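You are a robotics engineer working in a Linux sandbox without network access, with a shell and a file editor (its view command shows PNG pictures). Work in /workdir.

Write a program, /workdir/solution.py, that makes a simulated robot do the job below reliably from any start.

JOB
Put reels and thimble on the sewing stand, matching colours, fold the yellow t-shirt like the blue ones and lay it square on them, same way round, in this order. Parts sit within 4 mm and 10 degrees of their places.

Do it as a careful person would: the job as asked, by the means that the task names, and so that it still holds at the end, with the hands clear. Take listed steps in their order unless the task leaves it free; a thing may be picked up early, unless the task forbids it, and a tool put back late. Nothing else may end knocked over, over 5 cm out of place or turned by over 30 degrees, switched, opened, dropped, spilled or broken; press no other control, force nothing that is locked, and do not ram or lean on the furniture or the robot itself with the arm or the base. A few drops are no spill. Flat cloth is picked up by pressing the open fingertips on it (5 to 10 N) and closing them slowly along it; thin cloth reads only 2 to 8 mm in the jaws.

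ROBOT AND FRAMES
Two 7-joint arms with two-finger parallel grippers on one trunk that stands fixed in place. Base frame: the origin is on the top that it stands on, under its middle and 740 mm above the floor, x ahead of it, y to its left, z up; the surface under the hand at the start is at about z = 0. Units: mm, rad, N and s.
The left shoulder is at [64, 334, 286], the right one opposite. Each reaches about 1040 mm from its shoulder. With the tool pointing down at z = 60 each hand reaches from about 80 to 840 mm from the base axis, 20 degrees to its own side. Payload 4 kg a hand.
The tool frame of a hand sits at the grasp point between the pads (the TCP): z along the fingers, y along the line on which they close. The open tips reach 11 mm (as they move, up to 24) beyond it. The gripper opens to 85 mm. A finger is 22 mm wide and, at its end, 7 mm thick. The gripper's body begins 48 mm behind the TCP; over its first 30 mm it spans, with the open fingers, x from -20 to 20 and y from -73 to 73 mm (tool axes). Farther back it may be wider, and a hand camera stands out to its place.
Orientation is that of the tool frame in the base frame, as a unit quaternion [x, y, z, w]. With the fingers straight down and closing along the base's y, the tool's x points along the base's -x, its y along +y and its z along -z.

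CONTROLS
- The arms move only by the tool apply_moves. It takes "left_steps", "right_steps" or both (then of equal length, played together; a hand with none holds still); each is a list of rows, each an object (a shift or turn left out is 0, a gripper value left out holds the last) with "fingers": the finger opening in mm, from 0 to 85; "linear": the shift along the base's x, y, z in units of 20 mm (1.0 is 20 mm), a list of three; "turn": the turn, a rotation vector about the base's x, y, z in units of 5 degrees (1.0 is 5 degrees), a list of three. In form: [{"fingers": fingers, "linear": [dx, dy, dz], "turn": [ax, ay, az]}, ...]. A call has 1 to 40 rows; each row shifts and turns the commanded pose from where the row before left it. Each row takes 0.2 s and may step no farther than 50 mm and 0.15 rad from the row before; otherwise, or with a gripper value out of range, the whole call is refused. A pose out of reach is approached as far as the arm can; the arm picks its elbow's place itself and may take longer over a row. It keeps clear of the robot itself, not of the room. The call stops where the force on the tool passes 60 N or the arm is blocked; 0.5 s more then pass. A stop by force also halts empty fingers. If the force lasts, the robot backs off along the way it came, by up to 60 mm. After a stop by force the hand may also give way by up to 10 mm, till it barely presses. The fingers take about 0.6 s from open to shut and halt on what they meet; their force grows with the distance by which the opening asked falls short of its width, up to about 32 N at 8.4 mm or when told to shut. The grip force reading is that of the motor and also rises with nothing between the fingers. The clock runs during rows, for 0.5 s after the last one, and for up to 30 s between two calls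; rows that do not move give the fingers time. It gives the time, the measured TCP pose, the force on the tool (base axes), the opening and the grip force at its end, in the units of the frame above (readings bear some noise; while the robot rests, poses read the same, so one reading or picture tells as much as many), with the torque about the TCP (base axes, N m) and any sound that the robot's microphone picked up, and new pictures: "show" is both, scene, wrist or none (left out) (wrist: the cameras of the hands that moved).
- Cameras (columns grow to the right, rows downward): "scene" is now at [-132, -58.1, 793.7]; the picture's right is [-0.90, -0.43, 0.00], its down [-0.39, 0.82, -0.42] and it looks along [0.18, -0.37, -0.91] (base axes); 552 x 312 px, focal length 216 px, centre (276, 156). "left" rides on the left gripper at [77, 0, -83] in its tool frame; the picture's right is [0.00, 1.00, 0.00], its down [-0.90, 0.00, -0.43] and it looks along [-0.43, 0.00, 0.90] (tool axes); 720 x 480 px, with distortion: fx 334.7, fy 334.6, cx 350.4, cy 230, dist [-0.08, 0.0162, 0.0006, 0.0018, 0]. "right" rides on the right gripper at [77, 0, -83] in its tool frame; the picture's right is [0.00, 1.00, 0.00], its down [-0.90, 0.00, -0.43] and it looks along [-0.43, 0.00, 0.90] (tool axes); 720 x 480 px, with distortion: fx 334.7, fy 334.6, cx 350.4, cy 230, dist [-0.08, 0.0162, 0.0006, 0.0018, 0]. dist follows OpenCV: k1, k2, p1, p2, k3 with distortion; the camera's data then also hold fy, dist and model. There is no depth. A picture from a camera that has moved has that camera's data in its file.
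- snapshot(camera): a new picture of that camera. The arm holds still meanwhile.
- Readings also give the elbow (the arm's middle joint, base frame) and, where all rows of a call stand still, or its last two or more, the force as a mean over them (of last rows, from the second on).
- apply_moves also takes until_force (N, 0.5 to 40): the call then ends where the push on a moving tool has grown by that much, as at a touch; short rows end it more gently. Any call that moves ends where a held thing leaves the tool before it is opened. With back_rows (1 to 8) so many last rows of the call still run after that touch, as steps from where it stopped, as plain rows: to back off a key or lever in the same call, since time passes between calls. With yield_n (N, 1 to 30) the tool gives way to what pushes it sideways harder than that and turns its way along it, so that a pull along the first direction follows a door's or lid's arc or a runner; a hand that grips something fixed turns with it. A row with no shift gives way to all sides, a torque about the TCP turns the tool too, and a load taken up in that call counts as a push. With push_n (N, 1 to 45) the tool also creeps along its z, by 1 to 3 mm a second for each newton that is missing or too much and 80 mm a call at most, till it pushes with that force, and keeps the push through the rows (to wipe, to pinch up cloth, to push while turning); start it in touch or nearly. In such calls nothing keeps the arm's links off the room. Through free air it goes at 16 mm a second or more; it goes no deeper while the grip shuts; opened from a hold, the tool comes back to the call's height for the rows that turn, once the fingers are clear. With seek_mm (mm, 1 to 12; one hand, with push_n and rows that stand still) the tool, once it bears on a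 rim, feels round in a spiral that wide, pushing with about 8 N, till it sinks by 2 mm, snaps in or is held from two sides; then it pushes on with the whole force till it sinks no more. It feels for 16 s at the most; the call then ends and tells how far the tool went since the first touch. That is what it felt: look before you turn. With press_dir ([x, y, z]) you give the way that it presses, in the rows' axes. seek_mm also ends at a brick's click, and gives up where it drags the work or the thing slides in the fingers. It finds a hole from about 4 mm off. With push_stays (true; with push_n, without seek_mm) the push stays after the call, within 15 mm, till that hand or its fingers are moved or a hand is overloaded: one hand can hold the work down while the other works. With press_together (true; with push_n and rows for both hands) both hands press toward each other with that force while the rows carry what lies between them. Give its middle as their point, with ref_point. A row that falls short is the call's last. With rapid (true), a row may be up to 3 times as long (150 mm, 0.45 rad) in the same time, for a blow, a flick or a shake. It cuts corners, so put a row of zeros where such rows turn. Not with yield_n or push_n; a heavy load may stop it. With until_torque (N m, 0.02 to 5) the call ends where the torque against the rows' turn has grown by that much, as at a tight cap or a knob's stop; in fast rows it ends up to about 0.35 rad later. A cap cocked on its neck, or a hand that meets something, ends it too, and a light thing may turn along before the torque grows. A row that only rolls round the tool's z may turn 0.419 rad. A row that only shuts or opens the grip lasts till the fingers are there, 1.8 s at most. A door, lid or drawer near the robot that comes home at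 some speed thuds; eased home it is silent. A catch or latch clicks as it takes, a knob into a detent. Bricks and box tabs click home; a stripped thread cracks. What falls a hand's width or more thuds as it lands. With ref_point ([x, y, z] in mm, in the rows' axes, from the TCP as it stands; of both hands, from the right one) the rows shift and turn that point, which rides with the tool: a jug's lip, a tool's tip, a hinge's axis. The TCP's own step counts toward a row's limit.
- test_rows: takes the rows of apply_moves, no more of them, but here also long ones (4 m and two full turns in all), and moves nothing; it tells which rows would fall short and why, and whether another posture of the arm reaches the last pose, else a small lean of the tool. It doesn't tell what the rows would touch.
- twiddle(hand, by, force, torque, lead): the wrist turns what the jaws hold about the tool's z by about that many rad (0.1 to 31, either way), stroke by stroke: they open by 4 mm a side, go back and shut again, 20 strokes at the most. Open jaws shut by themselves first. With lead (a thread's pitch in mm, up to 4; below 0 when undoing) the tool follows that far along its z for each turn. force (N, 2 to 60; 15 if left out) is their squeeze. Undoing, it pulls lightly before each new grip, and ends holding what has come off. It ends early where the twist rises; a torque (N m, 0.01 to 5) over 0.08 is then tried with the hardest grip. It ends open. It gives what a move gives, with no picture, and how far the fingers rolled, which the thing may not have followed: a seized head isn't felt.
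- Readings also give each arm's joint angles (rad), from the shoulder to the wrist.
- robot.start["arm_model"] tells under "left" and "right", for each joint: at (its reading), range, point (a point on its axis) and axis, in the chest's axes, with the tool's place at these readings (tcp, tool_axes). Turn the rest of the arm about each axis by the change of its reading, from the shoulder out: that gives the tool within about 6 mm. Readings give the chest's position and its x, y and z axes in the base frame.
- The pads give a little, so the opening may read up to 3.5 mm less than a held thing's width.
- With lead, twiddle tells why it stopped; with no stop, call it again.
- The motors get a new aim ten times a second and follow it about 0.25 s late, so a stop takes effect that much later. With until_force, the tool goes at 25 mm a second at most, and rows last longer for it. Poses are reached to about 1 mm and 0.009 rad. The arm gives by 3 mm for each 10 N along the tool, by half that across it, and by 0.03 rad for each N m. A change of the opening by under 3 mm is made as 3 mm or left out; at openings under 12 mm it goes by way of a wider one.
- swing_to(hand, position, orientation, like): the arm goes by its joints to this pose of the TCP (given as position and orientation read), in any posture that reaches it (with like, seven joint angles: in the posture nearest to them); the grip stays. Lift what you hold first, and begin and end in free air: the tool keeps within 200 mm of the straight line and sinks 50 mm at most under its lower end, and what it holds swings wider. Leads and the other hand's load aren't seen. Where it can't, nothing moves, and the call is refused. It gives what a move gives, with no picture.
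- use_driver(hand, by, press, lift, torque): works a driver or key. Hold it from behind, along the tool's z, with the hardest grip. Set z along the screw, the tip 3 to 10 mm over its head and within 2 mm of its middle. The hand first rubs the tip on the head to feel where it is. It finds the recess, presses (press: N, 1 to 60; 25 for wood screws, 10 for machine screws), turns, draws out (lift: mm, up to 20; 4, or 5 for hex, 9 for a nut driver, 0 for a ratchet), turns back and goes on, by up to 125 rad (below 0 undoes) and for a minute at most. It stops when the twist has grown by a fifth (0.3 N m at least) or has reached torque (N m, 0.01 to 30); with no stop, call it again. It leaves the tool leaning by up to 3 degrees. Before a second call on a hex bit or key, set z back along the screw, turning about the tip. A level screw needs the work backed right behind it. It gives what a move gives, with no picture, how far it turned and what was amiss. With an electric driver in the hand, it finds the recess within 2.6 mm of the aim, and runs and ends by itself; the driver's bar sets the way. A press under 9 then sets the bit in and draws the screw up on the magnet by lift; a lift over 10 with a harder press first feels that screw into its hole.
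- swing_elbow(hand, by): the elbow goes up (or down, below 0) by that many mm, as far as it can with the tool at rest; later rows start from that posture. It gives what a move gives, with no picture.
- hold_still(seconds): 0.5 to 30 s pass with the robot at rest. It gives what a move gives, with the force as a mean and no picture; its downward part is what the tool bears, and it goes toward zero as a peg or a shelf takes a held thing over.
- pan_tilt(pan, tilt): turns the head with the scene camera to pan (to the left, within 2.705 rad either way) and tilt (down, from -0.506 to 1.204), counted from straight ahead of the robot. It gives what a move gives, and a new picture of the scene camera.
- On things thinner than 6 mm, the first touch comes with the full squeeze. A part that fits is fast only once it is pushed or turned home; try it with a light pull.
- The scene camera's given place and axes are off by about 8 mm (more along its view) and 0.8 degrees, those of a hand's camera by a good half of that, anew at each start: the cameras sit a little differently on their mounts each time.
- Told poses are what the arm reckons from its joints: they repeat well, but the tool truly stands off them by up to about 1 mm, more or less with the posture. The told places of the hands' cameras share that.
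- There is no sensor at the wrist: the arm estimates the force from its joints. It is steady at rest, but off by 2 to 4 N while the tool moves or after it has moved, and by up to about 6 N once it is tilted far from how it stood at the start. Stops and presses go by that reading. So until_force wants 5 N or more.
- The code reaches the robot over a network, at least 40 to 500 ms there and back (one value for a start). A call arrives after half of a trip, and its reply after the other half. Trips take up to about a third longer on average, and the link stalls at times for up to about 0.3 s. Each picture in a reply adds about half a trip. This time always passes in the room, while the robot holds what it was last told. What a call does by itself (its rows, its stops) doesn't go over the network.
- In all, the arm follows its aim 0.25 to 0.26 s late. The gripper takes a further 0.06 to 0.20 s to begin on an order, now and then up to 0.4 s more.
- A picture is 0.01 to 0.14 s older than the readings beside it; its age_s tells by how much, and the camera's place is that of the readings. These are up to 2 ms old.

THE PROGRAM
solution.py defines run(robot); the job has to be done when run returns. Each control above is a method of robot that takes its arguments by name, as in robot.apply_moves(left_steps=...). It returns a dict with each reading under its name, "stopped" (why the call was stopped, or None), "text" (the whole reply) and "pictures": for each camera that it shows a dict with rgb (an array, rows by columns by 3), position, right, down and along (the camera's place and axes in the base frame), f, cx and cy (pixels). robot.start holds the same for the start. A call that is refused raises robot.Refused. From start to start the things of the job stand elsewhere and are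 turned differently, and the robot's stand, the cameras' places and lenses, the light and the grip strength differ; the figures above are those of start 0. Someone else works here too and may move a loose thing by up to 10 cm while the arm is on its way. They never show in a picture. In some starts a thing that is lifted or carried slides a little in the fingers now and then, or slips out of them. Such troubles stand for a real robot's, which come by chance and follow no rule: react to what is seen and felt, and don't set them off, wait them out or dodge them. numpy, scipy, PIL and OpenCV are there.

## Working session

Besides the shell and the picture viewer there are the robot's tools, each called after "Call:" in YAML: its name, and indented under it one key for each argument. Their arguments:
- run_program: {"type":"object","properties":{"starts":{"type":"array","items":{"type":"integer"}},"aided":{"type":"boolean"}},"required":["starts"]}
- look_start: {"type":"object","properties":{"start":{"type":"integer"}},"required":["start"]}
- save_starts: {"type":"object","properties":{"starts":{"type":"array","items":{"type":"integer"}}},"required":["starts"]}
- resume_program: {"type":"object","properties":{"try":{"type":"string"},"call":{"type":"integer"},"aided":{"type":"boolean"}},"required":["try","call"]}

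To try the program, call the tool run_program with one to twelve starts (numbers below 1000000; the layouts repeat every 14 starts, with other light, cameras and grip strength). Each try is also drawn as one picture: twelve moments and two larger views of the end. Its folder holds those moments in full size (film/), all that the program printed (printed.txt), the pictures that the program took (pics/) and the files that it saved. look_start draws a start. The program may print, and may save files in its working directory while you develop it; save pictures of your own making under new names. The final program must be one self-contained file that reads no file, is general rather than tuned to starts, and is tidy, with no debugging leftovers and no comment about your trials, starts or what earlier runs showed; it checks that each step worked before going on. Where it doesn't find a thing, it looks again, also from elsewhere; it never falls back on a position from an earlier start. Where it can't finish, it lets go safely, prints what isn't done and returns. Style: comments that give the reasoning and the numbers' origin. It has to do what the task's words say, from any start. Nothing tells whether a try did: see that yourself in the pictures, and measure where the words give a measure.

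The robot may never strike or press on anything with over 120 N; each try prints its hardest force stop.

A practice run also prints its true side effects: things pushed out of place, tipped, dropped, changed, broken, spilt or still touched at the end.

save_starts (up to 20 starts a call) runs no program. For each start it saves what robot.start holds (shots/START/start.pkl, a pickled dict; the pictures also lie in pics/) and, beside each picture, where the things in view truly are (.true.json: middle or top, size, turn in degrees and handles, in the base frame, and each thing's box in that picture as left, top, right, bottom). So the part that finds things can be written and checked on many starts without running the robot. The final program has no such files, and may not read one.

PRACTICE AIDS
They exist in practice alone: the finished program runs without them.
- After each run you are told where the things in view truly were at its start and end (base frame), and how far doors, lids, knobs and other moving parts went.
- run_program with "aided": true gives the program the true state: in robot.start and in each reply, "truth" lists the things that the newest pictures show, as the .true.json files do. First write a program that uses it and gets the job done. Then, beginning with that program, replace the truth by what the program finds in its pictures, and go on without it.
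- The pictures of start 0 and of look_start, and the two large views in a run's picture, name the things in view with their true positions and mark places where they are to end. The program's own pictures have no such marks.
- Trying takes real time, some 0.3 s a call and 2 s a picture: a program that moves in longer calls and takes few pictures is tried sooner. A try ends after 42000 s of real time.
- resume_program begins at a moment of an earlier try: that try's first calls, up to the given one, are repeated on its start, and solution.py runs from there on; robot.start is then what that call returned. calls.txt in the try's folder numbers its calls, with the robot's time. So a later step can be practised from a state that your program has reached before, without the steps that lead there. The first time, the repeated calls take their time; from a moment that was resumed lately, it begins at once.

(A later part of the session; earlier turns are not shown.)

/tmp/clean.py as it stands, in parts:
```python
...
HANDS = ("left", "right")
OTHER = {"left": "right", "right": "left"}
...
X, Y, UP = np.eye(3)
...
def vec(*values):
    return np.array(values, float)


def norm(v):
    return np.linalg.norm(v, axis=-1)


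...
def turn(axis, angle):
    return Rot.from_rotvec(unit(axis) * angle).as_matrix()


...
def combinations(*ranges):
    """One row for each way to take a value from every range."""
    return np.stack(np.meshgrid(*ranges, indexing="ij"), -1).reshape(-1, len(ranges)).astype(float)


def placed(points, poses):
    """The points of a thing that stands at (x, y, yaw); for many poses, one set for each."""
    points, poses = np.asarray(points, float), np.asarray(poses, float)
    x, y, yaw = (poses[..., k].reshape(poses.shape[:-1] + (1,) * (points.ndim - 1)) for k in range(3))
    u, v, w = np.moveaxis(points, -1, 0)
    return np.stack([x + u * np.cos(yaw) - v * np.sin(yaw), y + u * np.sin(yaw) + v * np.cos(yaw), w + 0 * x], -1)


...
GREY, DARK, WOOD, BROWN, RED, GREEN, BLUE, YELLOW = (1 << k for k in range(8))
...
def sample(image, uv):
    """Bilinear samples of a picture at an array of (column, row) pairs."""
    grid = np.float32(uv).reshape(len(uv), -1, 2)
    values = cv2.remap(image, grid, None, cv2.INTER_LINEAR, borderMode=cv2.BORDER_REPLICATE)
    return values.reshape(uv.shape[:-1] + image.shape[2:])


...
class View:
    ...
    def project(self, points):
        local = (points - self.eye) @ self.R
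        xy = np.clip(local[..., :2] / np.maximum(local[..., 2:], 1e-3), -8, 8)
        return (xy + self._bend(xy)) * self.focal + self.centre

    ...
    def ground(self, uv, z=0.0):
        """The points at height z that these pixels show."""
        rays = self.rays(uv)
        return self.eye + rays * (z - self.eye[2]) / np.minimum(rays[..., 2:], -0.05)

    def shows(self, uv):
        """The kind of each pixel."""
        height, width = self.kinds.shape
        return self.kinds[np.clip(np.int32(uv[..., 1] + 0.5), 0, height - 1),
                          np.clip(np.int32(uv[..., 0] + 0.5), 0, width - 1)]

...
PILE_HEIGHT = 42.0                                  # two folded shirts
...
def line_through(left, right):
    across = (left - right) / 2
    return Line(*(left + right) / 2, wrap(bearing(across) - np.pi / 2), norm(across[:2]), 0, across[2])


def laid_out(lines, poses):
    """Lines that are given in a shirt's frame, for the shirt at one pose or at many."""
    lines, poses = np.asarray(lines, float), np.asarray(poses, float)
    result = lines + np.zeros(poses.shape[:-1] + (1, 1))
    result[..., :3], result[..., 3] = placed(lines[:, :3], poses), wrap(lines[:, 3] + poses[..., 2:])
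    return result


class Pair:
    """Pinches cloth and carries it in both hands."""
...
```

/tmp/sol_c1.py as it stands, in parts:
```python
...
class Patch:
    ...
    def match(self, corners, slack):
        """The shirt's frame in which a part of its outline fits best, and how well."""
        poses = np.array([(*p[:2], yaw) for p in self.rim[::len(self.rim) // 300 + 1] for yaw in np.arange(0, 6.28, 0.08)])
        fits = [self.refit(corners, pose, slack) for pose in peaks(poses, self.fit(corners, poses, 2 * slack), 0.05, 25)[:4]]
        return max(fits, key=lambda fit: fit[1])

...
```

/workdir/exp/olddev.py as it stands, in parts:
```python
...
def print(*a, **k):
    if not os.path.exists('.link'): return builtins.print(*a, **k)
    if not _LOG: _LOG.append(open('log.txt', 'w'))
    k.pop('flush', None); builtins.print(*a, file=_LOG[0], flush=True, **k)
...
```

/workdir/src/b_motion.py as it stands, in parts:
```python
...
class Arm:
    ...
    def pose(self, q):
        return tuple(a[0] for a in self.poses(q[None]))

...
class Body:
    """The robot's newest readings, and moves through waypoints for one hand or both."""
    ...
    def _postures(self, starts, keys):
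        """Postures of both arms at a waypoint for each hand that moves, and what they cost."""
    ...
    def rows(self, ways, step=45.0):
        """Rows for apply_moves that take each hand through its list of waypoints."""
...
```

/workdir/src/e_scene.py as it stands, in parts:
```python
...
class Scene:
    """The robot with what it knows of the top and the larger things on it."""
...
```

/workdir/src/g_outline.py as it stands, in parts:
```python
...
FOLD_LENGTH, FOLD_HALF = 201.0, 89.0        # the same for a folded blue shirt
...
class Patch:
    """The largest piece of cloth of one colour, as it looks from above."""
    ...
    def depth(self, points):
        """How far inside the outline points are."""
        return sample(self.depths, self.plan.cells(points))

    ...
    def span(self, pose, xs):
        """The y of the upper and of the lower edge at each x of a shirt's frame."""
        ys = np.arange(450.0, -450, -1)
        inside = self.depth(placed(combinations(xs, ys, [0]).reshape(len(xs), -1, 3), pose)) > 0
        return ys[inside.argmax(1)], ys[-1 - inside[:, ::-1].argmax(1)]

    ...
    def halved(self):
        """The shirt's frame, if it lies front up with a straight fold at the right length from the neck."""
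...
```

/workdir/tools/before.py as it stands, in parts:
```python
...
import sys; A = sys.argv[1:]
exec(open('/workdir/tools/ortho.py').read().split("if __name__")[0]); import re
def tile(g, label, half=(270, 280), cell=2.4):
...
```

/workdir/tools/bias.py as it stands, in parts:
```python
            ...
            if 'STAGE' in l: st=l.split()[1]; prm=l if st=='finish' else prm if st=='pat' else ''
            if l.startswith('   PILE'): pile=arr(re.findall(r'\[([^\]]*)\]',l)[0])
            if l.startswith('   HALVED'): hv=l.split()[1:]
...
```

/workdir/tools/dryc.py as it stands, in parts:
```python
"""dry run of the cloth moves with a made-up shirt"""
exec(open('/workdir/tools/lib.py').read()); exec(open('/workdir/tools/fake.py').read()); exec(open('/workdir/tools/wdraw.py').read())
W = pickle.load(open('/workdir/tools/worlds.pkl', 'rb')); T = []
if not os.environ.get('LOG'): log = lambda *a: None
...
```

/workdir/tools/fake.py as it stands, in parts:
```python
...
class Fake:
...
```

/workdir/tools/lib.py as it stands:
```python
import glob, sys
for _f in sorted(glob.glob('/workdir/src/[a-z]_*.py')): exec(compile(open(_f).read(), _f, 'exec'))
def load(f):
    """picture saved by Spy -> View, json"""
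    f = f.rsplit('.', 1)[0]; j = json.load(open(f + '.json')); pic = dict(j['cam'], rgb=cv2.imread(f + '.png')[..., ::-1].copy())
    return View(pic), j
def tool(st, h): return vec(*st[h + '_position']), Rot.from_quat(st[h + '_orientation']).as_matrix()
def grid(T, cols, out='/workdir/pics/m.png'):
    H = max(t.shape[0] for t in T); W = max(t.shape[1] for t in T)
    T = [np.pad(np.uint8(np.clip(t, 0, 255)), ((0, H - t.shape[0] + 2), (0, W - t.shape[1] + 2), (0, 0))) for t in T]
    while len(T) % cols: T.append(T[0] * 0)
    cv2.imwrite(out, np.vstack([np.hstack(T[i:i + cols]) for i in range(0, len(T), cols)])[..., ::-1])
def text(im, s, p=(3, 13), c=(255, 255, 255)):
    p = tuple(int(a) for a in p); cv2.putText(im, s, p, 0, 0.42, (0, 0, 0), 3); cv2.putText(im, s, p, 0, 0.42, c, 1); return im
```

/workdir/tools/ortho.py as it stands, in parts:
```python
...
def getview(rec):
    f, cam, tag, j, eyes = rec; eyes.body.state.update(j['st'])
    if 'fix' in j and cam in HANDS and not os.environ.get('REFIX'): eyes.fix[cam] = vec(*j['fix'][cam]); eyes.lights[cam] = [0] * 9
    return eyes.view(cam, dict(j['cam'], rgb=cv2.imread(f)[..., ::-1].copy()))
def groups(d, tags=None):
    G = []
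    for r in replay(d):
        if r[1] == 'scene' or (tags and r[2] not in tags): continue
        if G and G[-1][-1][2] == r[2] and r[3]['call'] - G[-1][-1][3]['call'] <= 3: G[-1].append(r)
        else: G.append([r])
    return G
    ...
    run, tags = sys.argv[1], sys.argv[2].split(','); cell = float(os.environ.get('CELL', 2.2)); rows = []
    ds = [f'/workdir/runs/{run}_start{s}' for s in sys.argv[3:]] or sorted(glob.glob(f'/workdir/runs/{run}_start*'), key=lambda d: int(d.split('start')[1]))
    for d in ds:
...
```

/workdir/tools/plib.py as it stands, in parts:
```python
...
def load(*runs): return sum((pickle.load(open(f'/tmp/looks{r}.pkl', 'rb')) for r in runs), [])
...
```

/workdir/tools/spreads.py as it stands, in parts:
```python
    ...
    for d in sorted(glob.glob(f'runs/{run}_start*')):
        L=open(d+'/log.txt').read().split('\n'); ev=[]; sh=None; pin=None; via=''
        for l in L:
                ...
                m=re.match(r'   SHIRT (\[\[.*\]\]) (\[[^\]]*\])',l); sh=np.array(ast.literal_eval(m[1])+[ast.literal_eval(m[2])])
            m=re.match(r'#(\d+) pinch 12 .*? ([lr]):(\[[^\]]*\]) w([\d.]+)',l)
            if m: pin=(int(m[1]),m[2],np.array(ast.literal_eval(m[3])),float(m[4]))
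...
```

```bash
cd /workdir; cat > tools/flaps.py <<'E'
__name__='x'
exec(open('/workdir/tools/ortho.py').read())
import re
log=lambda *a: None
arr=lambda s: np.array([float(x) for x in s.split()])
T=[]; rows=[]
for run in sys.argv[1:]:
    for d in sorted(glob.glob(f'/workdir/runs/{run}_start*')):
        ev=[]; st=''; call=0
        for l in open(d+'/log.txt'):
            if l.startswith('#'): call=int(l.split()[0][1:])
            if 'STAGE' in l: st=l.split()[1]; c0=call if st=='finish' else None
            if l.startswith('   PILE'): pile=arr(re.findall(r'\[([^\]]*)\]',l)[0])
            if l.startswith('   CHOSEN') and st=='finish':
                a=[arr(x) for x in re.findall(r'\[([^\]]*)\]',l)]; e=a[2][:2]-pile[:2]; t=np.radians(pile[2]); side=np.sign(e@[np.cos(t),np.sin(t)])
            if l.startswith('   EDGES') and st=='finish':
                E=[arr(x) for x in re.findall(r'\[([^\]]*)\]',l)]; ev.append((c0,call,side,E,pile*(1,1,np.pi/180)))
        G=groups(d)
        for c0,c1,side,E,pile in ev:
            g=[g for g in G if g[0][2] in('halve','after') and g[0][3]['call']<=c0][-1]; e=[g for g in G if g[0][2]=='end' and g[0][3]['call']<=c1][-1]
            gg=[r for r in g if r[3]['call']==max(x[3]['call'] for x in g if sum(y[3]['call']==x[3]['call'] for y in g)==2)]
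            V=[getview(r) for r in gg]; mid=np.mean([v.ground(vec(350,200)) for v in V],0)
            try: p=Patch(V,mid,YELLOW); pose=p.halved()
            except Trouble: pose=None
            if pose is None or abs(E[0]).max()>30: continue
            b=p.span(pose,[-85,0,85])[1]; xs=np.arange(-260,261.)
            ext=[]
            for y in (b.max()+22,):
                ins=p.depth(placed(combinations(xs,[y],[0]),pose))>0; ext=[xs[ins][0],xs[ins][-1]]
            first=abs(ext[0] if side>0 else ext[1]); last=abs(ext[1] if side>0 else ext[0])
            s1,s2=(E[1][0],E[1][2]) if side>0 else (E[1][2],E[1][0]); e1,e2=(-E[0][0],E[0][2]) if side>0 else (E[0][2],-E[0][0])
            def pic(V,pose,z,hx):
                pts=placed(np.dstack([*np.meshgrid(side*np.arange(-hx,hx,2.2),np.arange(50,-250,-2.2)),np.full((137,len(np.arange(-hx,hx,2.2))),z)]),pose)
                im=np.zeros(pts.shape); best=np.zeros(pts.shape[:2])
                for v in V:
                    uv=v.project(pts); sh=(v.shows(uv)>0)/norm(v.eye-pts); im[sh>best]=(sample(v.rgb,uv)*130/np.median(v.rgb))[sh>best]; best=np.maximum(best,sh)
                return np.uint8(np.clip(im,0,255))
            im=np.hstack([pic(V,pose,4,240),pic([getview(e[-1])],pile,56,130)]).copy()
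            rows.append((first,f'{d[14:]:16s} side {side:2.0f} first {first:.0f} last {last:.0f} | edge first {e1:5.1f} last {e2:5.1f} stick first {s1:4.1f} last {s2:4.1f} bottom {E[1][1]:4.1f} top {E[1][3]:4.1f}',text(im,f"{d.split('start')[1]} {first:.0f}/{last:.0f} {s1:.0f}")))
rows.sort(key=lambda r:r[0])
for r in rows: print(r[1])
grid([r[2] for r in rows],5)
E
python3 tools/flaps.py 026 027 028 030
```

```text
030_start1036    side -1 first 135 last 183 | edge first   6.2 last  -3.1 stick first 15.8 last  1.7 bottom  6.5 top 13.6
026_start57      side -1 first 138 last 165 | edge first  -2.2 last  10.4 stick first 18.7 last  3.7 bottom  7.9 top 11.6
027_start77      side -1 first 140 last 178 | edge first   6.8 last   0.1 stick first  7.4 last  3.0 bottom  3.4 top  5.8
027_start80      side -1 first 143 last 170 | edge first  15.5 last   0.3 stick first 10.9 last  4.8 bottom  6.4 top  5.9
030_start1049    side  1 first 144 last 167 | edge first  -1.9 last   0.5 stick first  1.6 last  1.9 bottom  4.0 top 12.6
030_start1041    side -1 first 145 last 169 | edge first   8.1 last   1.4 stick first  3.4 last  4.3 bottom  5.2 top 10.3
030_start1048    side -1 first 146 last 175 | edge first   9.3 last  -2.8 stick first 11.9 last  1.6 bottom  4.9 top 11.0
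027_start202     side -1 first 147 last 176 | edge first   7.7 last   3.1 stick first  3.3 last  2.5 bottom  2.6 top  7.5
027_start77      side -1 first 147 last 170 | edge first   5.3 last   3.8 stick first  3.0 last  2.6 bottom  3.0 top 14.0
030_start1036    side -1 first 147 last 173 | edge first   6.8 last  -6.5 stick first 10.6 last  2.5 bottom  7.3 top 11.4
026_start66      side -1 first 148 last 158 | edge first   6.4 last   7.6 stick first  3.0 last  3.7 bottom  3.6 top 10.4
026_start47      side -1 first 149 last 166 | edge first   3.6 last  20.5 stick first  3.8 last  3.6 bottom  5.5 top 13.1
027_start83      side  1 first 150 last 165 | edge first  -4.2 last  -0.6 stick first  1.7 last  2.5 bottom  1.7 top  4.9
028_start1017    side  1 first 150 last 173 | edge first   5.7 last   0.6 stick first  1.5 last  3.3 bottom  2.0 top 10.8
026_start65      side  1 first 151 last 166 | edge first -15.2 last  11.1 stick first  1.8 last  3.4 bottom  2.4 top  7.7
030_start1037    side -1 first 151 last 169 | edge first   2.3 last  -2.2 stick first  1.9 last  2.5 bottom  4.6 top  8.2
030_start1057    side  1 first 151 last 163 | edge first   2.8 last   3.2 stick first  3.3 last  3.6 bottom 10.9 top 13.0
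027_start83      side  1 first 152 last 161 | edge first  -4.0 last   3.7 stick first  1.8 last  2.6 bottom  3.1 top  9.9
027_start82      side -1 first 154 last 157 | edge first  14.7 last  -0.4 stick first  5.2 last  2.8 bottom  6.2 top 10.6
026_start66      side  1 first 156 last 153 | edge first   8.9 last  21.4 stick first  6.8 last  8.7 bottom 10.4 top 11.1
030_start1046    side -1 first 156 last 164 | edge first  11.1 last  -3.1 stick first 17.4 last  3.4 bottom  6.0 top 12.8
028_start1014    side -1 first 158 last 167 | edge first   5.8 last   0.7 stick first 10.7 last  2.4 bottom  3.7 top  3.7
030_start1038    side -1 first 158 last 160 | edge first   9.5 last   1.4 stick first 17.1 last  3.3 bottom  4.5 top 12.3
027_start75      side -1 first 159 last 150 | edge first   6.5 last   0.8 stick first  6.2 last  2.7 bottom 11.2 top 11.5
028_start1013    side -1 first 159 last 155 | edge first   5.2 last   1.9 stick first  3.9 last  2.4 bottom  8.7 top 12.4
026_start45      side  1 first 160 last 149 | edge first  -5.6 last  14.7 stick first  2.7 last  4.1 bottom  8.5 top  7.2
026_start58      side -1 first 160 last 170 | edge first   3.3 last   6.2 stick first 19.1 last  2.8 bottom 10.1 top 11.6
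026_start65      side  1 first 160 last 176 | edge first   1.6 last   4.8 stick first  3.7 last  2.8 bottom  7.6 top  6.8
027_start61      side -1 first 160 last 149 | edge first   5.6 last   8.3 stick first  5.5 last  4.0 bottom  5.7 top 11.3
027_start80      side  1 first 160 last 151 | edge first  10.6 last  18.1 stick first  7.8 last  6.3 bottom  8.7 top 12.3
026_start49      side  1 first 161 last 153 | edge first -14.1 last  -0.3 stick first  5.5 last  1.9 bottom 11.3 top  8.0
026_start65      side  1 first 161 last 153 | edge first  -5.8 last   9.7 stick first  1.8 last  3.0 bottom  4.5 top  7.0
027_start77      side -1 first 161 last 158 | edge first   7.6 last   8.7 stick first  2.2 last  4.0 bottom  4.7 top 10.2
027_start92      side  1 first 161 last 153 | edge first  11.1 last   1.5 stick first  7.0 last  7.4 bottom  7.6 top 13.3
028_start1018    side  1 first 161 last 153 | edge first  15.3 last  13.3 stick first 13.5 last  7.7 bottom  6.5 top 10.3
026_start42      side  1 first 162 last 163 | edge first  -1.6 last   4.5 stick first  2.6 last  2.0 bottom  5.2 top 11.0
027_start61      side -1 first 162 last 151 | edge first   9.3 last   4.1 stick first  2.1 last  3.6 bottom  3.0 top 12.1
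028_start1015    side -1 first 162 last 153 | edge first   6.2 last   8.6 stick first  5.0 last  3.9 bottom 16.3 top 15.6
028_start1029    side -1 first 162 last 142 | edge first  -3.6 last  17.0 stick first  1.8 last  6.1 bottom  8.8 top 11.0
030_start1040    side  1 first 162 last 153 | edge first   0.5 last  -1.4 stick first  1.7 last  4.0 bottom  3.6 top  4.7
027_start82      side -1 first 164 last 150 | edge first   8.9 last   0.3 stick first  6.4 last  3.9 bottom  2.0 top 11.8
027_start94      side -1 first 164 last 159 | edge first  16.7 last   3.3 stick first 10.7 last  7.7 bottom  8.3 top 13.4
026_start78      side  1 first 165 last 153 | edge first   3.2 last  12.8 stick first  4.7 last  3.5 bottom  6.2 top 18.8
028_start1008    side  1 first 166 last 160 | edge first   8.7 last   4.2 stick first  3.9 last  2.7 bottom  3.0 top  9.7
028_start1012    side  1 first 166 last 148 | edge first  -0.6 last  -6.7 stick first  1.8 last  2.6 bottom  2.3 top 12.8
028_start1019    side  1 first 166 last 157 | edge first   2.8 last  -2.3 stick first  3.5 last  2.5 bottom  2.6 top 13.8
026_start58      side -1 first 167 last 157 | edge first   0.1 last   7.6 stick first  2.9 last  2.9 bottom  7.6 top 11.1
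027_start92      side  1 first 168 last 147 | edge first   2.6 last   1.6 stick first  3.5 last  3.8 bottom  4.6 top 18.4
030_start1044    side  1 first 168 last 142 | edge first   0.8 last  -1.3 stick first  5.3 last  3.4 bottom  4.3 top 19.4
027_start92      side  1 first 169 last 145 | edge first  -0.4 last   5.2 stick first  2.8 last  4.2 bottom 10.1 top 11.6
028_start1009    side  1 first 170 last 155 | edge first  -0.3 last  -0.0 stick first  2.8 last  3.1 bottom  7.4 top 12.7
028_start1010    side -1 first 171 last 156 | edge first   7.3 last  -2.9 stick first 16.7 last  1.9 bottom 10.4 top 14.8
026_start49      side  1 first 172 last 162 | edge first  -5.6 last  12.7 stick first  2.2 last  6.2 bottom 14.4 top 13.7
028_start1018    side  1 first 172 last 165 | edge first  12.9 last  12.2 stick first  5.5 last  6.9 bottom  8.9 top 13.6
026_start45      side  1 first 173 last 148 | edge first -18.6 last  10.3 stick first  2.2 last  3.4 bottom  4.6 top 15.4
026_start60      side  1 first 173 last 143 | edge first -17.1 last   8.1 stick first  2.3 last  3.7 bottom  3.0 top 21.3
027_start83      side  1 first 173 last 148 | edge first  -6.3 last  -0.8 stick first  2.3 last  3.2 bottom  4.0 top  8.7
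030_start1047    side  1 first 174 last 147 | edge first  -2.7 last  -1.0 stick first  2.5 last  4.2 bottom  6.6 top 14.4
026_start60      side  1 first 175 last 142 | edge first -27.3 last   5.3 stick first  3.4 last 11.5 bottom 14.6 top 13.1
030_start1040    side  1 first 177 last 134 | edge first  -1.7 last   3.9 stick first  1.9 last  4.1 bottom  5.1 top 20.8
026_start45      side  1 first 178 last 143 | edge first -18.6 last  16.0 stick first  2.1 last  3.0 bottom  7.9 top 31.7
030_start1043    side  1 first 181 last 170 | edge first   3.1 last  -0.7 stick first  4.0 last  2.1 bottom 11.8 top  8.6
028_start1011    side  1 first 185 last 137 | edge first  -4.1 last  -1.2 stick first  2.1 last  4.5 bottom  5.3 top 16.0
```

View /workdir/pics/m.png

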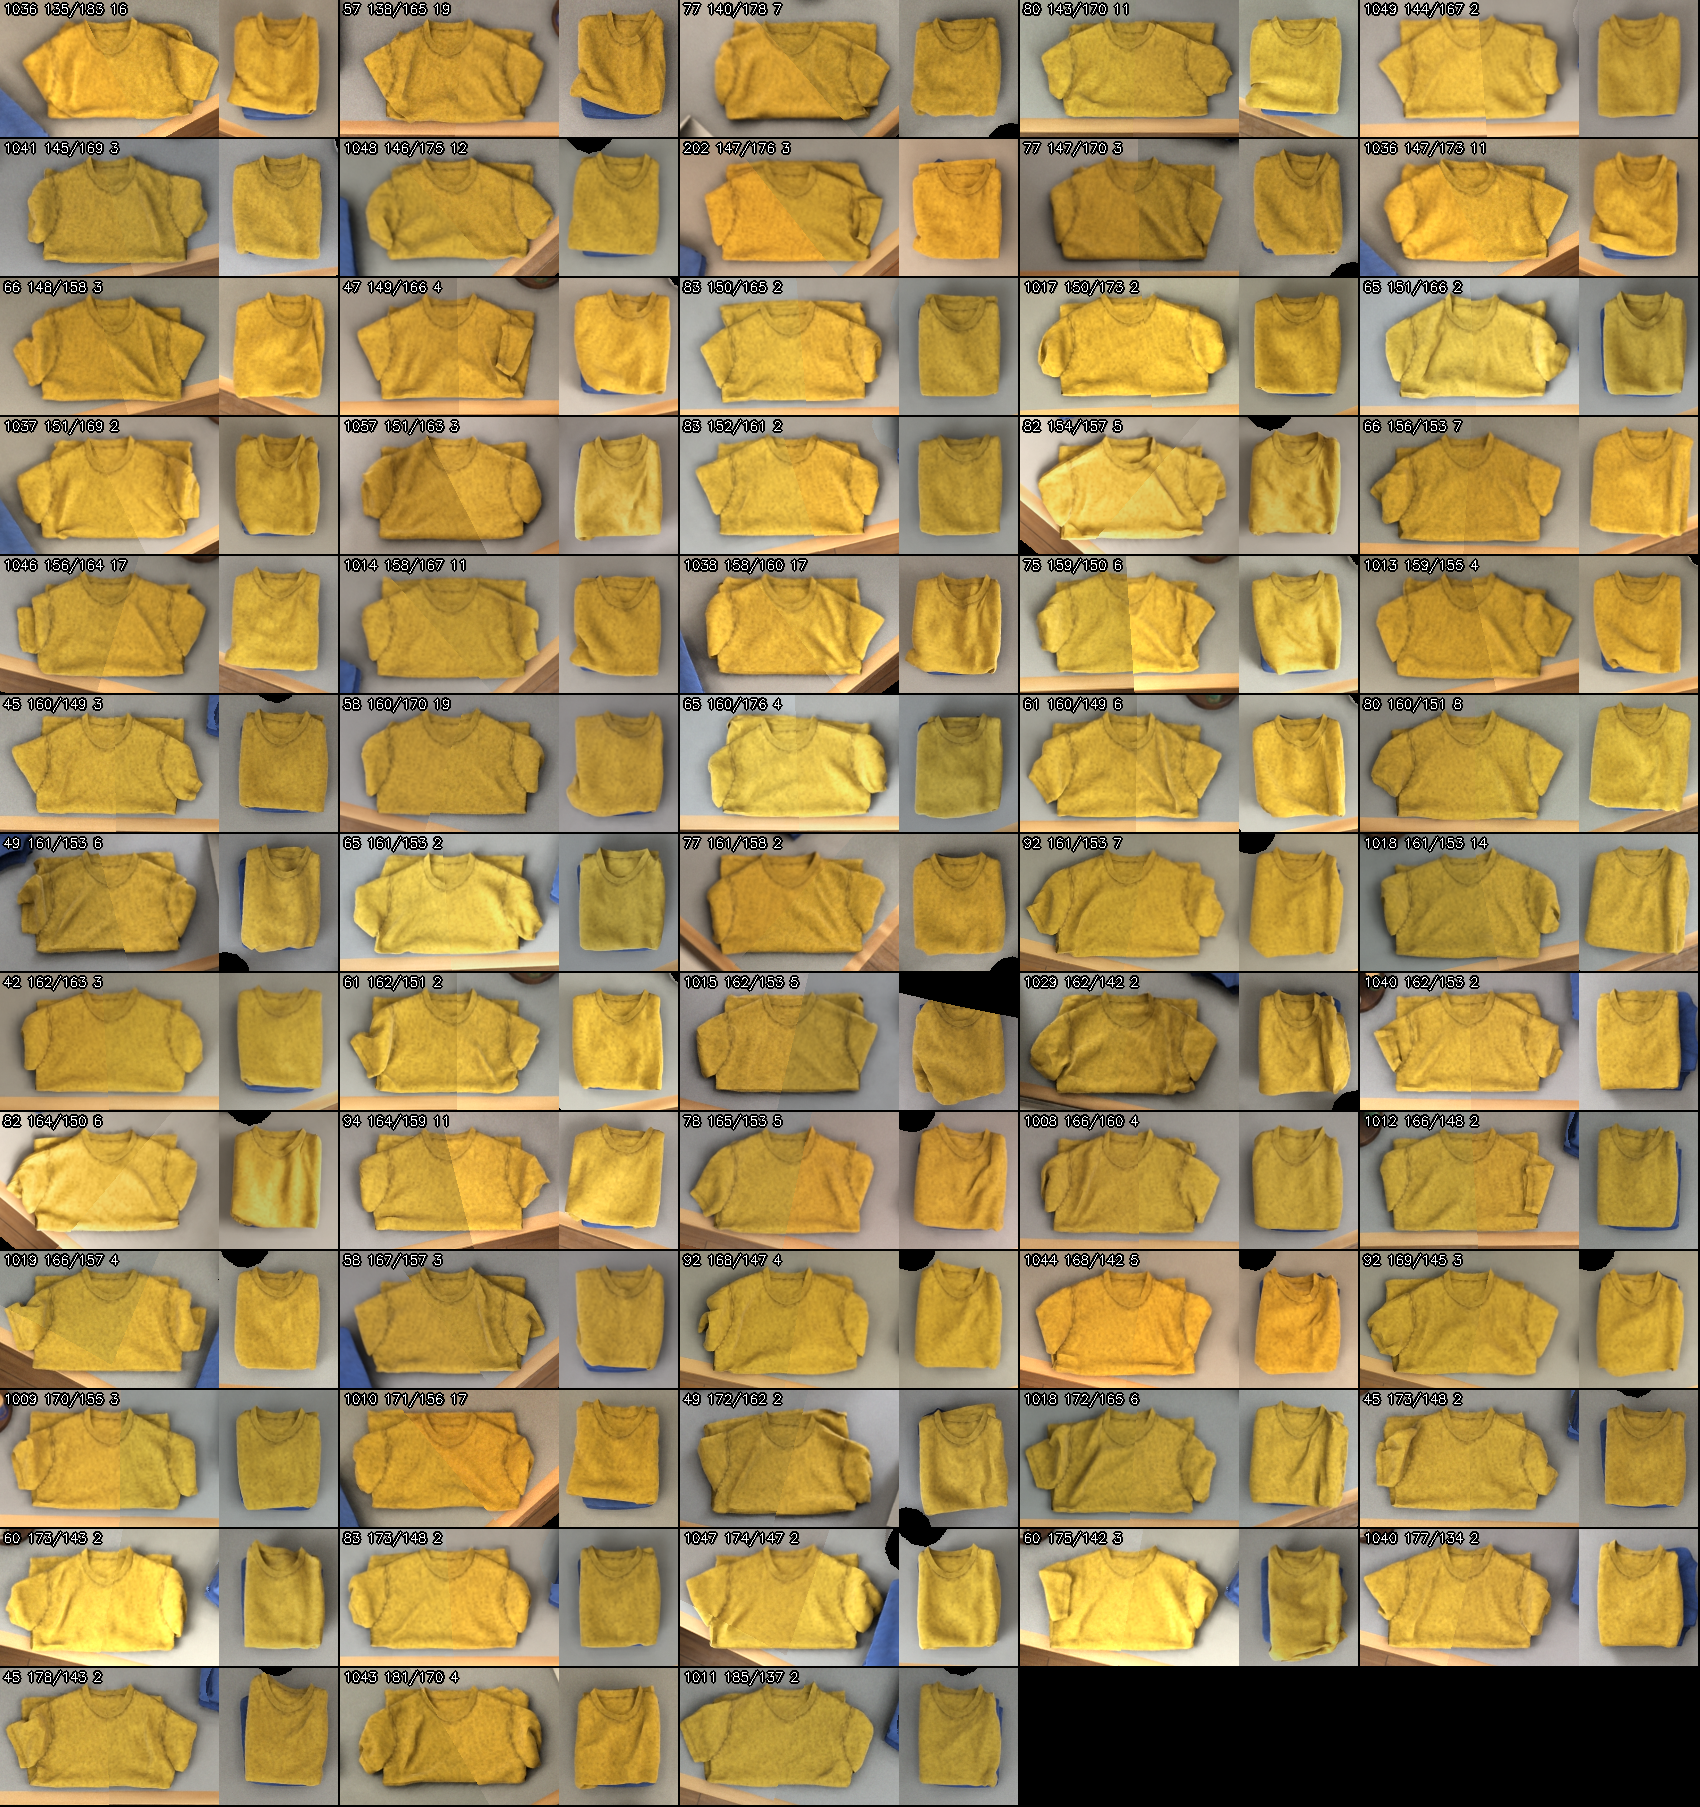

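```bash
cd /workdir; head -c 600 runs/030_start1036/calls.txt; grep -n "STAGE finish" -A14 runs/030_start1036/log.txt | cut -c1-260 | head -18; for r in 026 027 028; do grep -n "way = \[(152" -B1 -A1 old/src_$r/i_shirt.py | cut -c1-200; done
```

```text
1 1.6 s pan_tilt
2 4.2 s pan_tilt
3 6.0 s pan_tilt
4 8.7 s apply_moves
5 11.0 s apply_moves
6 13.2 s apply_moves
7 14.9 s swing_elbow
8 16.9 s apply_moves
9 19.6 s apply_moves
10 22.6 s swing_elbow
11 24.9 s apply_moves
12 27.9 s apply_moves
13 31.0 s apply_moves
14 39.9 s apply_moves
15 41.5 s apply_moves
16 43.8 s apply_moves
17 45.5 s apply_moves
18 46.6 s apply_moves
19 50.8 s apply_moves
20 50.8 s snapshot
21 52.8 s apply_moves
22 53.6 s apply_moves
23 56.3 s apply_moves
24 57.7 s apply_moves
25 59.1 s apply_moves
26 64.4 s apply_moves
27 65.2 s apply_moves
28 67.5 s apply_moves
29 68.5 s259:   STAGE finish 3350
260-   CHOSEN 2.4 [ 1.6 -1.6] [ 358.7 -301.2    2.1] [293.8  -5.4   1.2]
261-#174 take 11 t467 +5.9 r4 l:[238,-66,334] w46.1 F[-2.1,0.8,-0.6] q[1.3,0.3,0.0,1.4,0.1,1.5,-0.5] r:[458,-357,344] w46.3 F[-1.7,-3.5,1.6] q[-0.4,0.3,-0.5,1.4,0.1,1.5,0.2]  
262-#175 take 10 t469 +2.5 r2 l:[199,-142,304] w46.1 F[-0.3,2.7,0.2] q[1.2,0.5,-0.2,1.3,0.2,1.4,0.7] r:[502,-325,312] w46.3 F[-0.3,-0.3,0.7] q[-0.4,0.4,-0.5,1.4,0.2,1.4,0.3]  
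263-#176 take 10 t472 +2.7 r2 l:[256,-277,252] w46.1 F[-0.4,1.6,0.6] q[0.9,0.9,-0.5,0.8,-0.1,1.4,1.5] r:[580,-268,257] w46.3 F[-0.4,-2.4,1.7] q[-0.4,0.5,-0.6,1.4,0.1,1.1,0.3]  
264-#177 raise_elbow:swing_elbow 0 t473 +1.2 r1 l:[255,-278,253] w46.1 F[-0.9,3.3,0.5] q[0.9,0.9,-0.3,0.8,-0.2,1.5,1.5]  ['left hand out of reach, approached as far as the arm can: row 1']
265-#178 raise_elbow:swing_elbow 0 t474 +1.1 r1 r:[580,-268,257] w46.3 F[0.6,-1.6,1.7] q[-0.3,0.5,-0.5,1.4,0.0,1.1,0.4]  ['right hand out of reach, approached as far as the arm can: row 1']
266-#179 take 10 t477 +2.7 r2 l:[230,-368,216] w46.1 F[-1.4,1.2,1.7] q[1.2,0.9,-0.1,0.7,-0.2,1.3,1.1] r:[487,-228,217] w46.3 F[-1.8,-0.7,1.2] q[0.2,0.3,-0.2,1.9,0.3,0.8,-0.1]  
267-#180 pinch 9 t480 +2.5 r2 l:[292,-338,57] w46.1 F[-2.2,0.9,1.2] q[1.2,1.2,-0.1,0.5,0.0,1.4,1.4] r:[429,-262,57] w46.3 F[0.3,-0.2,0.6] q[0.1,0.6,-0.2,2.0,0.2,0.7,0.1]  
268-#181 pinch 12 t484 +4.4 r74 l:[291,-338,32] w6.0 F[-1.0,1.3,1.4] q[1.2,1.3,-0.1,0.6,0.0,1.3,1.4] r:[429,-262,31] w4.8 F[1.9,-3.7,2.2] q[0.1,0.7,-0.2,2.0,0.3,0.6,0.0]  
269-#182 lay 21 t489 +5.2 r84 l:[194,-54,418] w5.5 F[-2.0,1.3,1.3] q[0.8,0.3,-0.4,1.2,0.0,1.7,2.3] r:[338,-113,418] w4.3 F[-0.2,-1.8,-0.2] q[0.4,0.2,-0.2,1.3,-0.2,1.8,-0.9]  
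270-#183 lay 25 t495 +5.8 r93 l:[221,23,81] w5.3 F[-0.9,2.3,2.6] q[0.9,0.5,-0.3,2.1,0.2,0.5,2.2] r:[367,-34,82] w4.3 F[0.6,-0.8,2.1] q[0.7,0.6,-0.1,1.9,0.1,0.7,-1.2]  
271-#184 let_go 1 t496 +1.3 r54 l:[221,24,81] w30.5 F[-1.0,2.0,1.5] q[0.9,0.5,-0.3,2.1,0.2,0.5,2.2] r:[367,-34,82] w30.5 F[0.8,-2.1,1.8] q[0.7,0.6,-0.1,1.9,0.1,0.7,-1.2]  
272-#185 let_go 3 t498 +1.3 r14 l:[220,24,161] w30.5 F[0.2,0.8,0.0] q[0.8,0.3,-0.4,2.0,0.2,0.8,2.3] r:[367,-35,162] w30.5 F[1.2,-1.0,1.3] q[0.7,0.4,-0.1,1.8,0.1,0.9,-1.2]  
273-#186 lay 10 t500 +2.7 r2 l:[231,47,197] w30.5 F[-2.5,1.2,-0.1] q[1.0,0.3,-0.1,2.0,0.0,1.0,1.0] r:[392,-60,198] w30.5 F[0.6,1.5,1.5] q[0.6,0.4,-0.1,1.7,0.1,1.0,-1.0]  
--
549:   STAGE finish 9097
550-   CHOSEN 1.5 [ 1.6 -1.6] [ 366.6 -313.     2.1] [297.2  -7.3   1.2]
291-        # come back over it.  (x, z) of that way, where x points to the pinched side:
292:        way = [(152, 360), (92, 272), (-26, 258), (-97, 187), (-43, 135), (14, 78), (52, 52), (68, 22)]
293-        folds = []
```

```bash
cd /workdir; ls old; grep -n "(-97, 187)\|, 187)" old/src_02[5-7]/*.py | cut -c1-200; cat > tools/flaps2.py <<'E'
__name__='x'
exec(open('/workdir/tools/ortho.py').read()); exec(open('/workdir/tools/fake.py').read())
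import re
log=lambda *a: None
arr=lambda s: np.array([float(x) for x in s.replace(',',' ').split()])
W = pickle.load(open('/workdir/tools/worlds.pkl', 'rb')); rows=[]
for run in sys.argv[1:]:
    for d in sorted(glob.glob(f'/workdir/runs/{run}_start*')):
        ev=[]; st=''; call=0; n=int(d.split('start')[1])
        for l in open(d+'/log.txt'):
            if l.startswith('#'): call=int(l.split()[0][1:])
            if 'STAGE' in l: st=l.split()[1]; c0=call if st=='finish' else None; lays=[]; pin=None
            if st=='finish' and re.match(r'#\d+ (lay|pinch) ',l) and ' l:' in l and ' r:' in l:
                a=[arr(x) for x in re.findall(r'\[([-\d.,]*)\]',l)]
                if ' lay ' in l: lays.append((a,int(l.split()[2]),float(l.split()[4])))
                else: pin=a; ws=[float(x) for x in re.findall(r' w([\d.]+)',l)]
            if l.startswith('   PILE'): pile=arr(re.findall(r'\[([^\]]*)\]',l)[0])
            if l.startswith('   CHOSEN') and st=='finish':
                ch=[arr(x) for x in re.findall(r'\[([^\]]*)\]',l)]; e=ch[2][:2]-pile[:2]; t=np.radians(pile[2]); side=np.sign(e@[np.cos(t),np.sin(t)])
            if l.startswith('   EDGES') and st=='finish':
                E=[arr(x) for x in re.findall(r'\[([^\]]*)\]',l)]; ev.append((c0,call,side,E,pile*(1,1,np.pi/180),ch,lays,pin,ws))
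        G=groups(d)
        for c0,c1,side,E,pile,ch,lays,pin,ws in ev:
            g=[g for g in G if g[0][2] in('halve','after') and g[0][3]['call']<=c0][-1]; e=[g for g in G if g[0][2]=='end' and g[0][3]['call']<=c1][-1]
            gg=[r for r in g if r[3]['call']==max(x[3]['call'] for x in g if sum(y[3]['call']==x[3]['call'] for y in g)==2)]
            V=[getview(r) for r in gg]; mid=np.mean([v.ground(vec(350,200)) for v in V],0)
            try: p=Patch(V,mid,YELLOW); pose=p.halved()
            except Trouble: pose=None
            if pose is None or abs(E[0]).max()>30: continue
            b=p.span(pose,[-85,0,85])[1]; xs=np.arange(-260,261.)
            ins=p.depth(placed(combinations(xs,[b.max()+22],[0]),pose))>0; first=abs(xs[ins][0] if side>0 else xs[ins][-1])
            pe=Patch([getview(e[-1])],placed((0,-100,0),pile),YELLOW,PILE_HEIGHT+14); out=[]
            for y in (-201+E[0][1]+28,-110,-45):
                ins=pe.depth(placed(combinations(xs,[y],[0]),pile))>0; out.append(abs(xs[ins][0] if side>0 else xs[ins][-1])-89)
            f=Fake(n%14); w=W[n%14]; sc=Scene.__new__(Scene); body=sc.body=Body(f); sc.table=None; body.room.low,body.room.high=w['walls']; body.room.things={k:x for k,x in w['things'].items() if k not in('pile','shirt')}
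            pr=Pair(sc); pr.yaws=dict(zip(HANDS,np.sign(ch[0])*np.pi/2)); bottom=b[1+int(side)]
            order=np.sign(np.cos(ch[2][2]-pile[2])); way = [(152, 360), (92, 272), (-26, 258), (-97, 187), (-43, 135)]
            target = vec(*placed((0, -(bottom + FOLD_LENGTH) / 2 + 3, 0), pile)[:2], pile[2])
            lines=laid_out([line_through(*[vec(side * x, y, z+PILE_HEIGHT) for y in (min(-34, 383 + 2 * bottom), bottom + 16)][::int(order)]) for x,z in way],target)
            bh='right' if order>0 else 'left'
            k=max(i for i,(a,_,_) in enumerate(lays) if a[0][2]>380); a=lays[k][0]; post={'left':a[2],'right':a[5]}; L=[]
            keys=pr.keys(lines)
            for i in range(5):
                post,c=body._postures(post,{h:keys[h][i] for h in HANDS}); L.append([(body.arm[h].pose(post[h])[1][:,2]@turn(UP,pile[2]))[:2]*(side,1) for h in (bh,OTHER[bh])])
            L=np.array(L); pl=[(body.arm[h].pose(pin[2 if h=='left' else 5])[1][:,2]@turn(UP,pose[2]))[:2]*(side,1) for h in (bh,OTHER[bh])]
            r=[int(run),n,n%14,side,order,first,*out,*L[2:4].mean(0).ravel(),*np.ravel(pl),ws[bh=='right'],ws[bh=='left'],lays[k+1][2]-.2*lays[k+1][1],lays[k+1][1]]; rows.append(r)
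rows=np.array(rows); np.save('/tmp/flaps.npy',rows)
print('run start L side order first | out: bottom mid top | lay lean bottom x y, top x y | pinch lean bottom x y, top x y | w bottom top, pause, rows')
for r in rows[np.lexsort((rows[:,2],rows[:,4],rows[:,3]))]: print('%2d %4d %2d %2d %2d %3d | %3d %3d %3d | %5.2f %5.2f %5.2f %5.2f | %5.2f %5.2f %5.2f %5.2f | %.1f %.1f %.1f %d'%tuple(r))
E
python3 tools/flaps2.py 027 028 030
```

```text
src_015
src_018
src_019
src_019pre
src_020
src_021
src_022
src_023
src_024
src_025
src_026
src_027
src_027b
src_028
src_030
old/src_025/i_shirt.py:255:        way = [(150, 360), (90, 272), (-28, 258), (-97, 187), (-40, 135), (20, 78), (60, 52), (half, PRM['last'])]
old/src_026/i_shirt.py:260:        way = [(150, 360), (90, 272), (-28, 258), (-97, 187), (-40, 135), (20, 78), (60, 52), (PRM['end'], 22)]
old/src_027/i_shirt.py:272:        way = [(145, 360), (85, 272), (-33, 258), (-102, 187), (-46, 135), (13, 78), (53, 52), (71, 22)]
run start L side order first | out: bottom mid top | lay lean bottom x y, top x y | pinch lean bottom x y, top x y | w bottom top, pause, rows
27   61  5 -1 -1 160 |  -3   7  11 |  0.35 -0.61 -0.75  0.11 | -0.05  0.04 -0.01 -0.01 | 6.5 6.5 1.1 16
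27   61  5 -1 -1 162 |   1  11   9 |  0.25 -0.48 -0.77  0.19 |  0.02  0.09  0.02  0.01 | 5.9 5.6 1.0 16
27   75  5 -1 -1 159 | -14   3  12 |  0.25 -0.48 -0.77  0.17 |  0.00  0.09 -0.01 -0.01 | 6.4 6.8 0.9 13
28 1013  5 -1 -1 159 | -17   3   9 |  0.36 -0.59 -0.76  0.13 |  0.07  0.04  0.01  0.04 | 6.5 4.5 1.6 16
30 1041  5 -1 -1 145 |   3  11   8 |  0.33 -0.51 -0.76  0.17 |  0.05 -0.01  0.08 -0.01 | 6.4 6.8 0.7 16
27   77  7 -1 -1 140 |  14   8   4 | -0.24 -0.14  0.33 -0.22 |  0.06 -0.02  0.03 -0.24 | 4.4 6.0 1.5 24
30 1036  0 -1  1 135 |  21   6   6 | -0.19  0.18  0.03  0.28 |  0.01  0.13 -0.07  0.09 | 4.8 6.0 0.8 25
30 1036  0 -1  1 147 |  17   4   6 | -0.14  0.17 -0.12  0.17 |  0.04  0.07  0.04  0.10 | 4.3 7.2 0.9 23
30 1037  1 -1  1 151 |  -9   4   4 | -0.25  0.13  0.20  0.34 |  0.00  0.16  0.04  0.10 | 4.9 6.6 1.0 24
28 1010  2 -1  1 171 |  22  10   1 | -0.39  0.10 -0.12  0.14 |  0.00  0.16  0.14  0.04 | 7.1 6.8 1.2 25
30 1038  2 -1  1 158 |  27  12   3 | -0.38  0.07 -0.26 -0.02 |  0.01  0.16  0.04  0.01 | 4.8 5.3 1.9 24
27  202  6 -1  1 147 |  11   9  11 | -0.03  0.24 -0.31  0.25 | -0.05  0.13  0.04  0.01 | 6.8 6.0 1.4 23
28 1014  6 -1  1 158 |  15   6   7 | -0.05  0.23 -0.49  0.25 |  0.02  0.06  0.04  0.01 | 4.7 7.1 1.1 24
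27   77  7 -1  1 161 |   5   8   9 |  0.62 -0.48 -0.17 -0.16 |  0.01  0.14  0.02 -0.16 | 6.4 6.0 1.6 16
27   77  7 -1  1 147 |  -9   6   7 |  0.62 -0.47 -0.19 -0.17 | -0.01 -0.31  0.04 -0.62 | 5.6 5.2 1.5 16
28 1015  7 -1  1 162 |   3  10   2 |  0.44 -0.49 -0.18 -0.25 |  0.05  0.17 -0.01 -0.19 | 4.8 4.8 0.9 23
28 1029  7 -1  1 162 |  -4  -2  -4 |  0.61 -0.48 -0.17 -0.19 | -0.02  0.10 -0.01 -0.20 | 6.3 5.1 1.6 15
27   80 10 -1  1 143 |  27  16  15 | -0.73  0.05  0.21 -0.01 |  0.03  0.16 -0.06 -0.24 | 4.5 4.9 1.3 13
27   94 10 -1  1 164 |  26  20  11 | -0.73  0.01  0.23  0.01 | -0.01  0.11 -0.02 -0.41 | 4.3 3.1 1.2 13
30 1046 10 -1  1 156 |  27  12   9 | -0.72  0.04  0.22 -0.00 |  0.03  0.13 -0.03 -0.25 | 6.8 6.8 0.7 14
27   82 12 -1  1 164 |  14  10   8 | -0.49 -0.10 -0.22 -0.14 | -0.02  0.02  0.01  0.04 | 5.5 4.8 0.6 23
27   82 12 -1  1 154 |  18  15  12 | -0.50 -0.09 -0.21 -0.09 | -0.00  0.02  0.01 -0.02 | 4.3 7.9 0.6 23
30 1048 12 -1  1 146 |  21   9   5 | -0.48 -0.08 -0.20 -0.08 |  0.02  0.06  0.07 -0.08 | 6.0 8.0 1.7 23
30 1040  4  1 -1 177 |  -3  -1  -4 |  0.05 -0.02 -0.60  0.22 |  0.01  0.11  0.00 -0.07 | 6.4 6.4 1.1 23
27   92  8  1 -1 168 |   5   4  -3 | -0.34  0.17 -0.06 -0.11 |  0.02  0.49  0.01  0.24 | 4.1 6.0 0.7 24
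27   92  8  1 -1 161 |  17  12   5 | -0.35  0.16 -0.06 -0.11 |  0.03  0.49 -0.00  0.16 | 5.6 4.8 1.4 23
27   92  8  1 -1 169 |   0   1  -4 | -0.36  0.18 -0.06 -0.09 |  0.02  0.55  0.01  0.20 | 4.8 4.8 1.5 23
30 1044  8  1 -1 168 |   6   0 -10 | -0.32  0.19 -0.07 -0.13 |  0.03  0.48  0.01  0.16 | 5.5 6.8 0.6 23
27   80 10  1 -1 160 |  18  13   6 | -0.43 -0.14  0.46  0.40 |  0.03  0.15 -0.06 -0.24 | 5.2 5.6 0.8 16
28 1018 10  1 -1 161 |  29  19   9 | -0.50 -0.30  0.60  0.45 |  0.04  0.29 -0.03 -0.22 | 4.8 6.4 1.5 16
28 1018 10  1 -1 172 |  16  15   9 | -0.54 -0.33  0.59  0.45 | -0.03  0.17  0.03 -0.24 | 3.2 6.4 2.2 17
28 1019 11  1 -1 166 |   3   4   2 | -0.15  0.21 -0.06 -0.07 |  0.01  0.40  0.01  0.26 | 5.3 6.0 0.6 23
30 1047 11  1 -1 174 |  -3   0  -3 | -0.16  0.19 -0.02  0.10 | -0.00  0.19 -0.04  0.13 | 5.9 5.9 1.0 23
28 1008  0  1  1 166 |   6  10  11 |  0.17  0.11 -0.14  0.19 | -0.02  0.03 -0.04 -0.01 | 7.8 6.5 0.7 24
28 1009  1  1  1 170 |  -9  -1   2 |  0.23  0.05 -0.07  0.08 |  0.02 -0.04  0.08 -0.05 | 6.5 6.5 1.0 23
28 1011  3  1  1 185 |  -5  -3  -4 |  0.11  0.23 -0.12  0.07 |  0.05  0.05 -0.06 -0.00 | 4.8 6.5 0.9 24
28 1012  4  1  1 166 |  -1   0  -1 |  0.05  0.23 -0.12  0.06 | -0.01  0.04 -0.06 -0.02 | 5.9 5.9 1.6 25
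30 1040  4  1  1 162 |  -4   1   2 |  0.34 -0.34 -0.34  0.14 | -0.00  0.08 -0.07 -0.03 | 6.1 5.8 1.7 15
30 1043  7  1  1 181 |   6   3  -2 | -0.52 -0.52  0.21 -0.21 |  0.06 -0.01  0.01 -0.04 | 6.4 6.8 0.9 26
30 1057  7  1  1 151 |   5   2  -5 | -0.50 -0.53  0.25 -0.22 |  0.04 -0.01 -0.02 -0.09 | 6.5 6.5 1.0 27
28 1017  9  1  1 150 |   6   6   6 |  0.15  0.08 -0.13  0.03 | -0.02  0.11  0.04  0.02 | 6.3 5.1 1.0 23
27   83 13  1  1 150 |  -5  -2  -4 |  0.18  0.08 -0.15  0.04 | -0.02  0.04  0.02  0.01 | 6.3 6.1 1.4 24
27   83 13  1  1 152 |  -6  -4  -4 |  0.18  0.08 -0.15  0.06 |  0.06  0.01  0.01 -0.09 | 8.0 4.8 1.4 24
27   83 13  1  1 173 |  -7  -4  -8 |  0.17  0.08 -0.14  0.05 | -0.02  0.11 -0.07 -0.03 | 6.3 7.1 1.4 24
30 1049 13  1  1 144 |  -1  -1  -3 |  0.18  0.08 -0.14  0.05 | -0.02  0.04 -0.01 -0.09 | 6.8 6.0 0.9 24
```

```bash
cd /workdir; python3 - <<'E'
import numpy as np
np.set_printoptions(precision=2,suppress=True,linewidth=200)
r=np.load('/tmp/flaps.npy'); N=dict(zip('run start L side order first ob om ot bx by tx ty pbx pby ptx pty wb wt pause rows'.split(),r.T))
N['first']=N['first']-158; N['r27']=(N['run']==27)*1.; N['one']=np.ones(len(r)); N['dby']=N['by']-N['pby']; N['dty']=N['ty']-N['pty']; N['diff']=N['ob']-N['om']
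def fit(y,xs):
    A=np.array([N[x] for x in xs]).T; c,*_=np.linalg.lstsq(A,N[y],rcond=None); res=N[y]-A@c; s=np.sqrt(res@res/(len(res)-len(xs))); se=s*np.sqrt(np.diag(np.linalg.inv(A.T@A)))
    print(y,'sd',N[y].std().round(1),'->',s.round(1),*[f'{x} {a:.2f}±{b:.2f}' for x,a,b in zip(xs,c,se)])
for y in ('ob','om','ot','diff'):
    fit(y,['one','bx']); fit(y,['one','bx','first']); fit(y,['one','bx','side']); fit(y,['one','bx','first','side','r27']); fit(y,['one','bx','first','side','r27','dby','tx','dty','pause']); print()
E
```

```text
ob sd 12.1 -> 8.4 one 4.39±1.28 bx -23.66±3.31
ob sd 12.1 -> 7.9 one 4.78±1.22 bx -23.85±3.12 first -0.27±0.11
ob sd 12.1 -> 7.7 one 4.27±1.17 bx -24.17±3.03 side -3.54±1.14
ob sd 12.1 -> 7.6 one 5.30±1.52 bx -24.20±3.01 first -0.17±0.12 side -2.83±1.30 r27 -1.92±2.36
ob sd 12.1 -> 7.7 one 4.01±4.14 bx -21.57±4.21 first -0.12±0.13 side -3.43±1.50 r27 -1.65±2.40 dby 0.68±4.64 tx 5.17±5.27 dty 4.33±5.36 pause 1.45±3.21

om sd 6.1 -> 5.5 one 5.36±0.84 bx -8.03±2.16
om sd 6.1 -> 5.3 one 5.55±0.82 bx -8.12±2.10 first -0.13±0.07
om sd 6.1 -> 4.7 one 5.26±0.72 bx -8.43±1.87 side -2.80±0.70
om sd 6.1 -> 4.8 one 4.76±0.95 bx -8.41±1.89 first -0.01±0.07 side -2.64±0.82 r27 1.30±1.48
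om sd 6.1 -> 4.0 one 3.84±2.18 bx -8.55±2.22 first -0.02±0.07 side -2.21±0.79 r27 1.32±1.26 dby -6.79±2.44 tx 0.89±2.77 dty 9.31±2.82 pause -1.09±1.69

ot sd 6.1 -> 6.2 one 3.45±0.95 bx -1.75±2.47
ot sd 6.1 -> 5.8 one 3.75±0.90 bx -1.91±2.30 first -0.21±0.08
ot sd 6.1 -> 5.0 one 3.32±0.77 bx -2.29±1.99 side -3.70±0.75
ot sd 6.1 -> 5.0 one 2.76±1.00 bx -2.26±1.99 first -0.06±0.08 side -3.24±0.86 r27 1.68±1.56
ot sd 6.1 -> 4.4 one 2.32±2.36 bx -4.22±2.40 first -0.07±0.07 side -2.42±0.86 r27 1.84±1.37 dby -3.53±2.64 tx -3.44±3.01 dty 12.07±3.06 pause -1.81±1.83

diff sd 8.4 -> 6.2 one -0.96±0.94 bx -15.63±2.43
diff sd 8.4 -> 6.0 one -0.76±0.93 bx -15.73±2.38 first -0.14±0.08
diff sd 8.4 -> 6.2 one -0.99±0.94 bx -15.74±2.44 side -0.74±0.92
diff sd 8.4 -> 5.9 one 0.54±1.18 bx -15.79±2.35 first -0.16±0.09 side -0.19±1.01 r27 -3.22±1.84
diff sd 8.4 -> 5.7 one 0.17±3.09 bx -13.02±3.14 first -0.10±0.09 side -1.22±1.12 r27 -2.97±1.79 dby 7.47±3.46 tx 4.27±3.94 dty -4.98±4.00 pause 2.54±2.39
```

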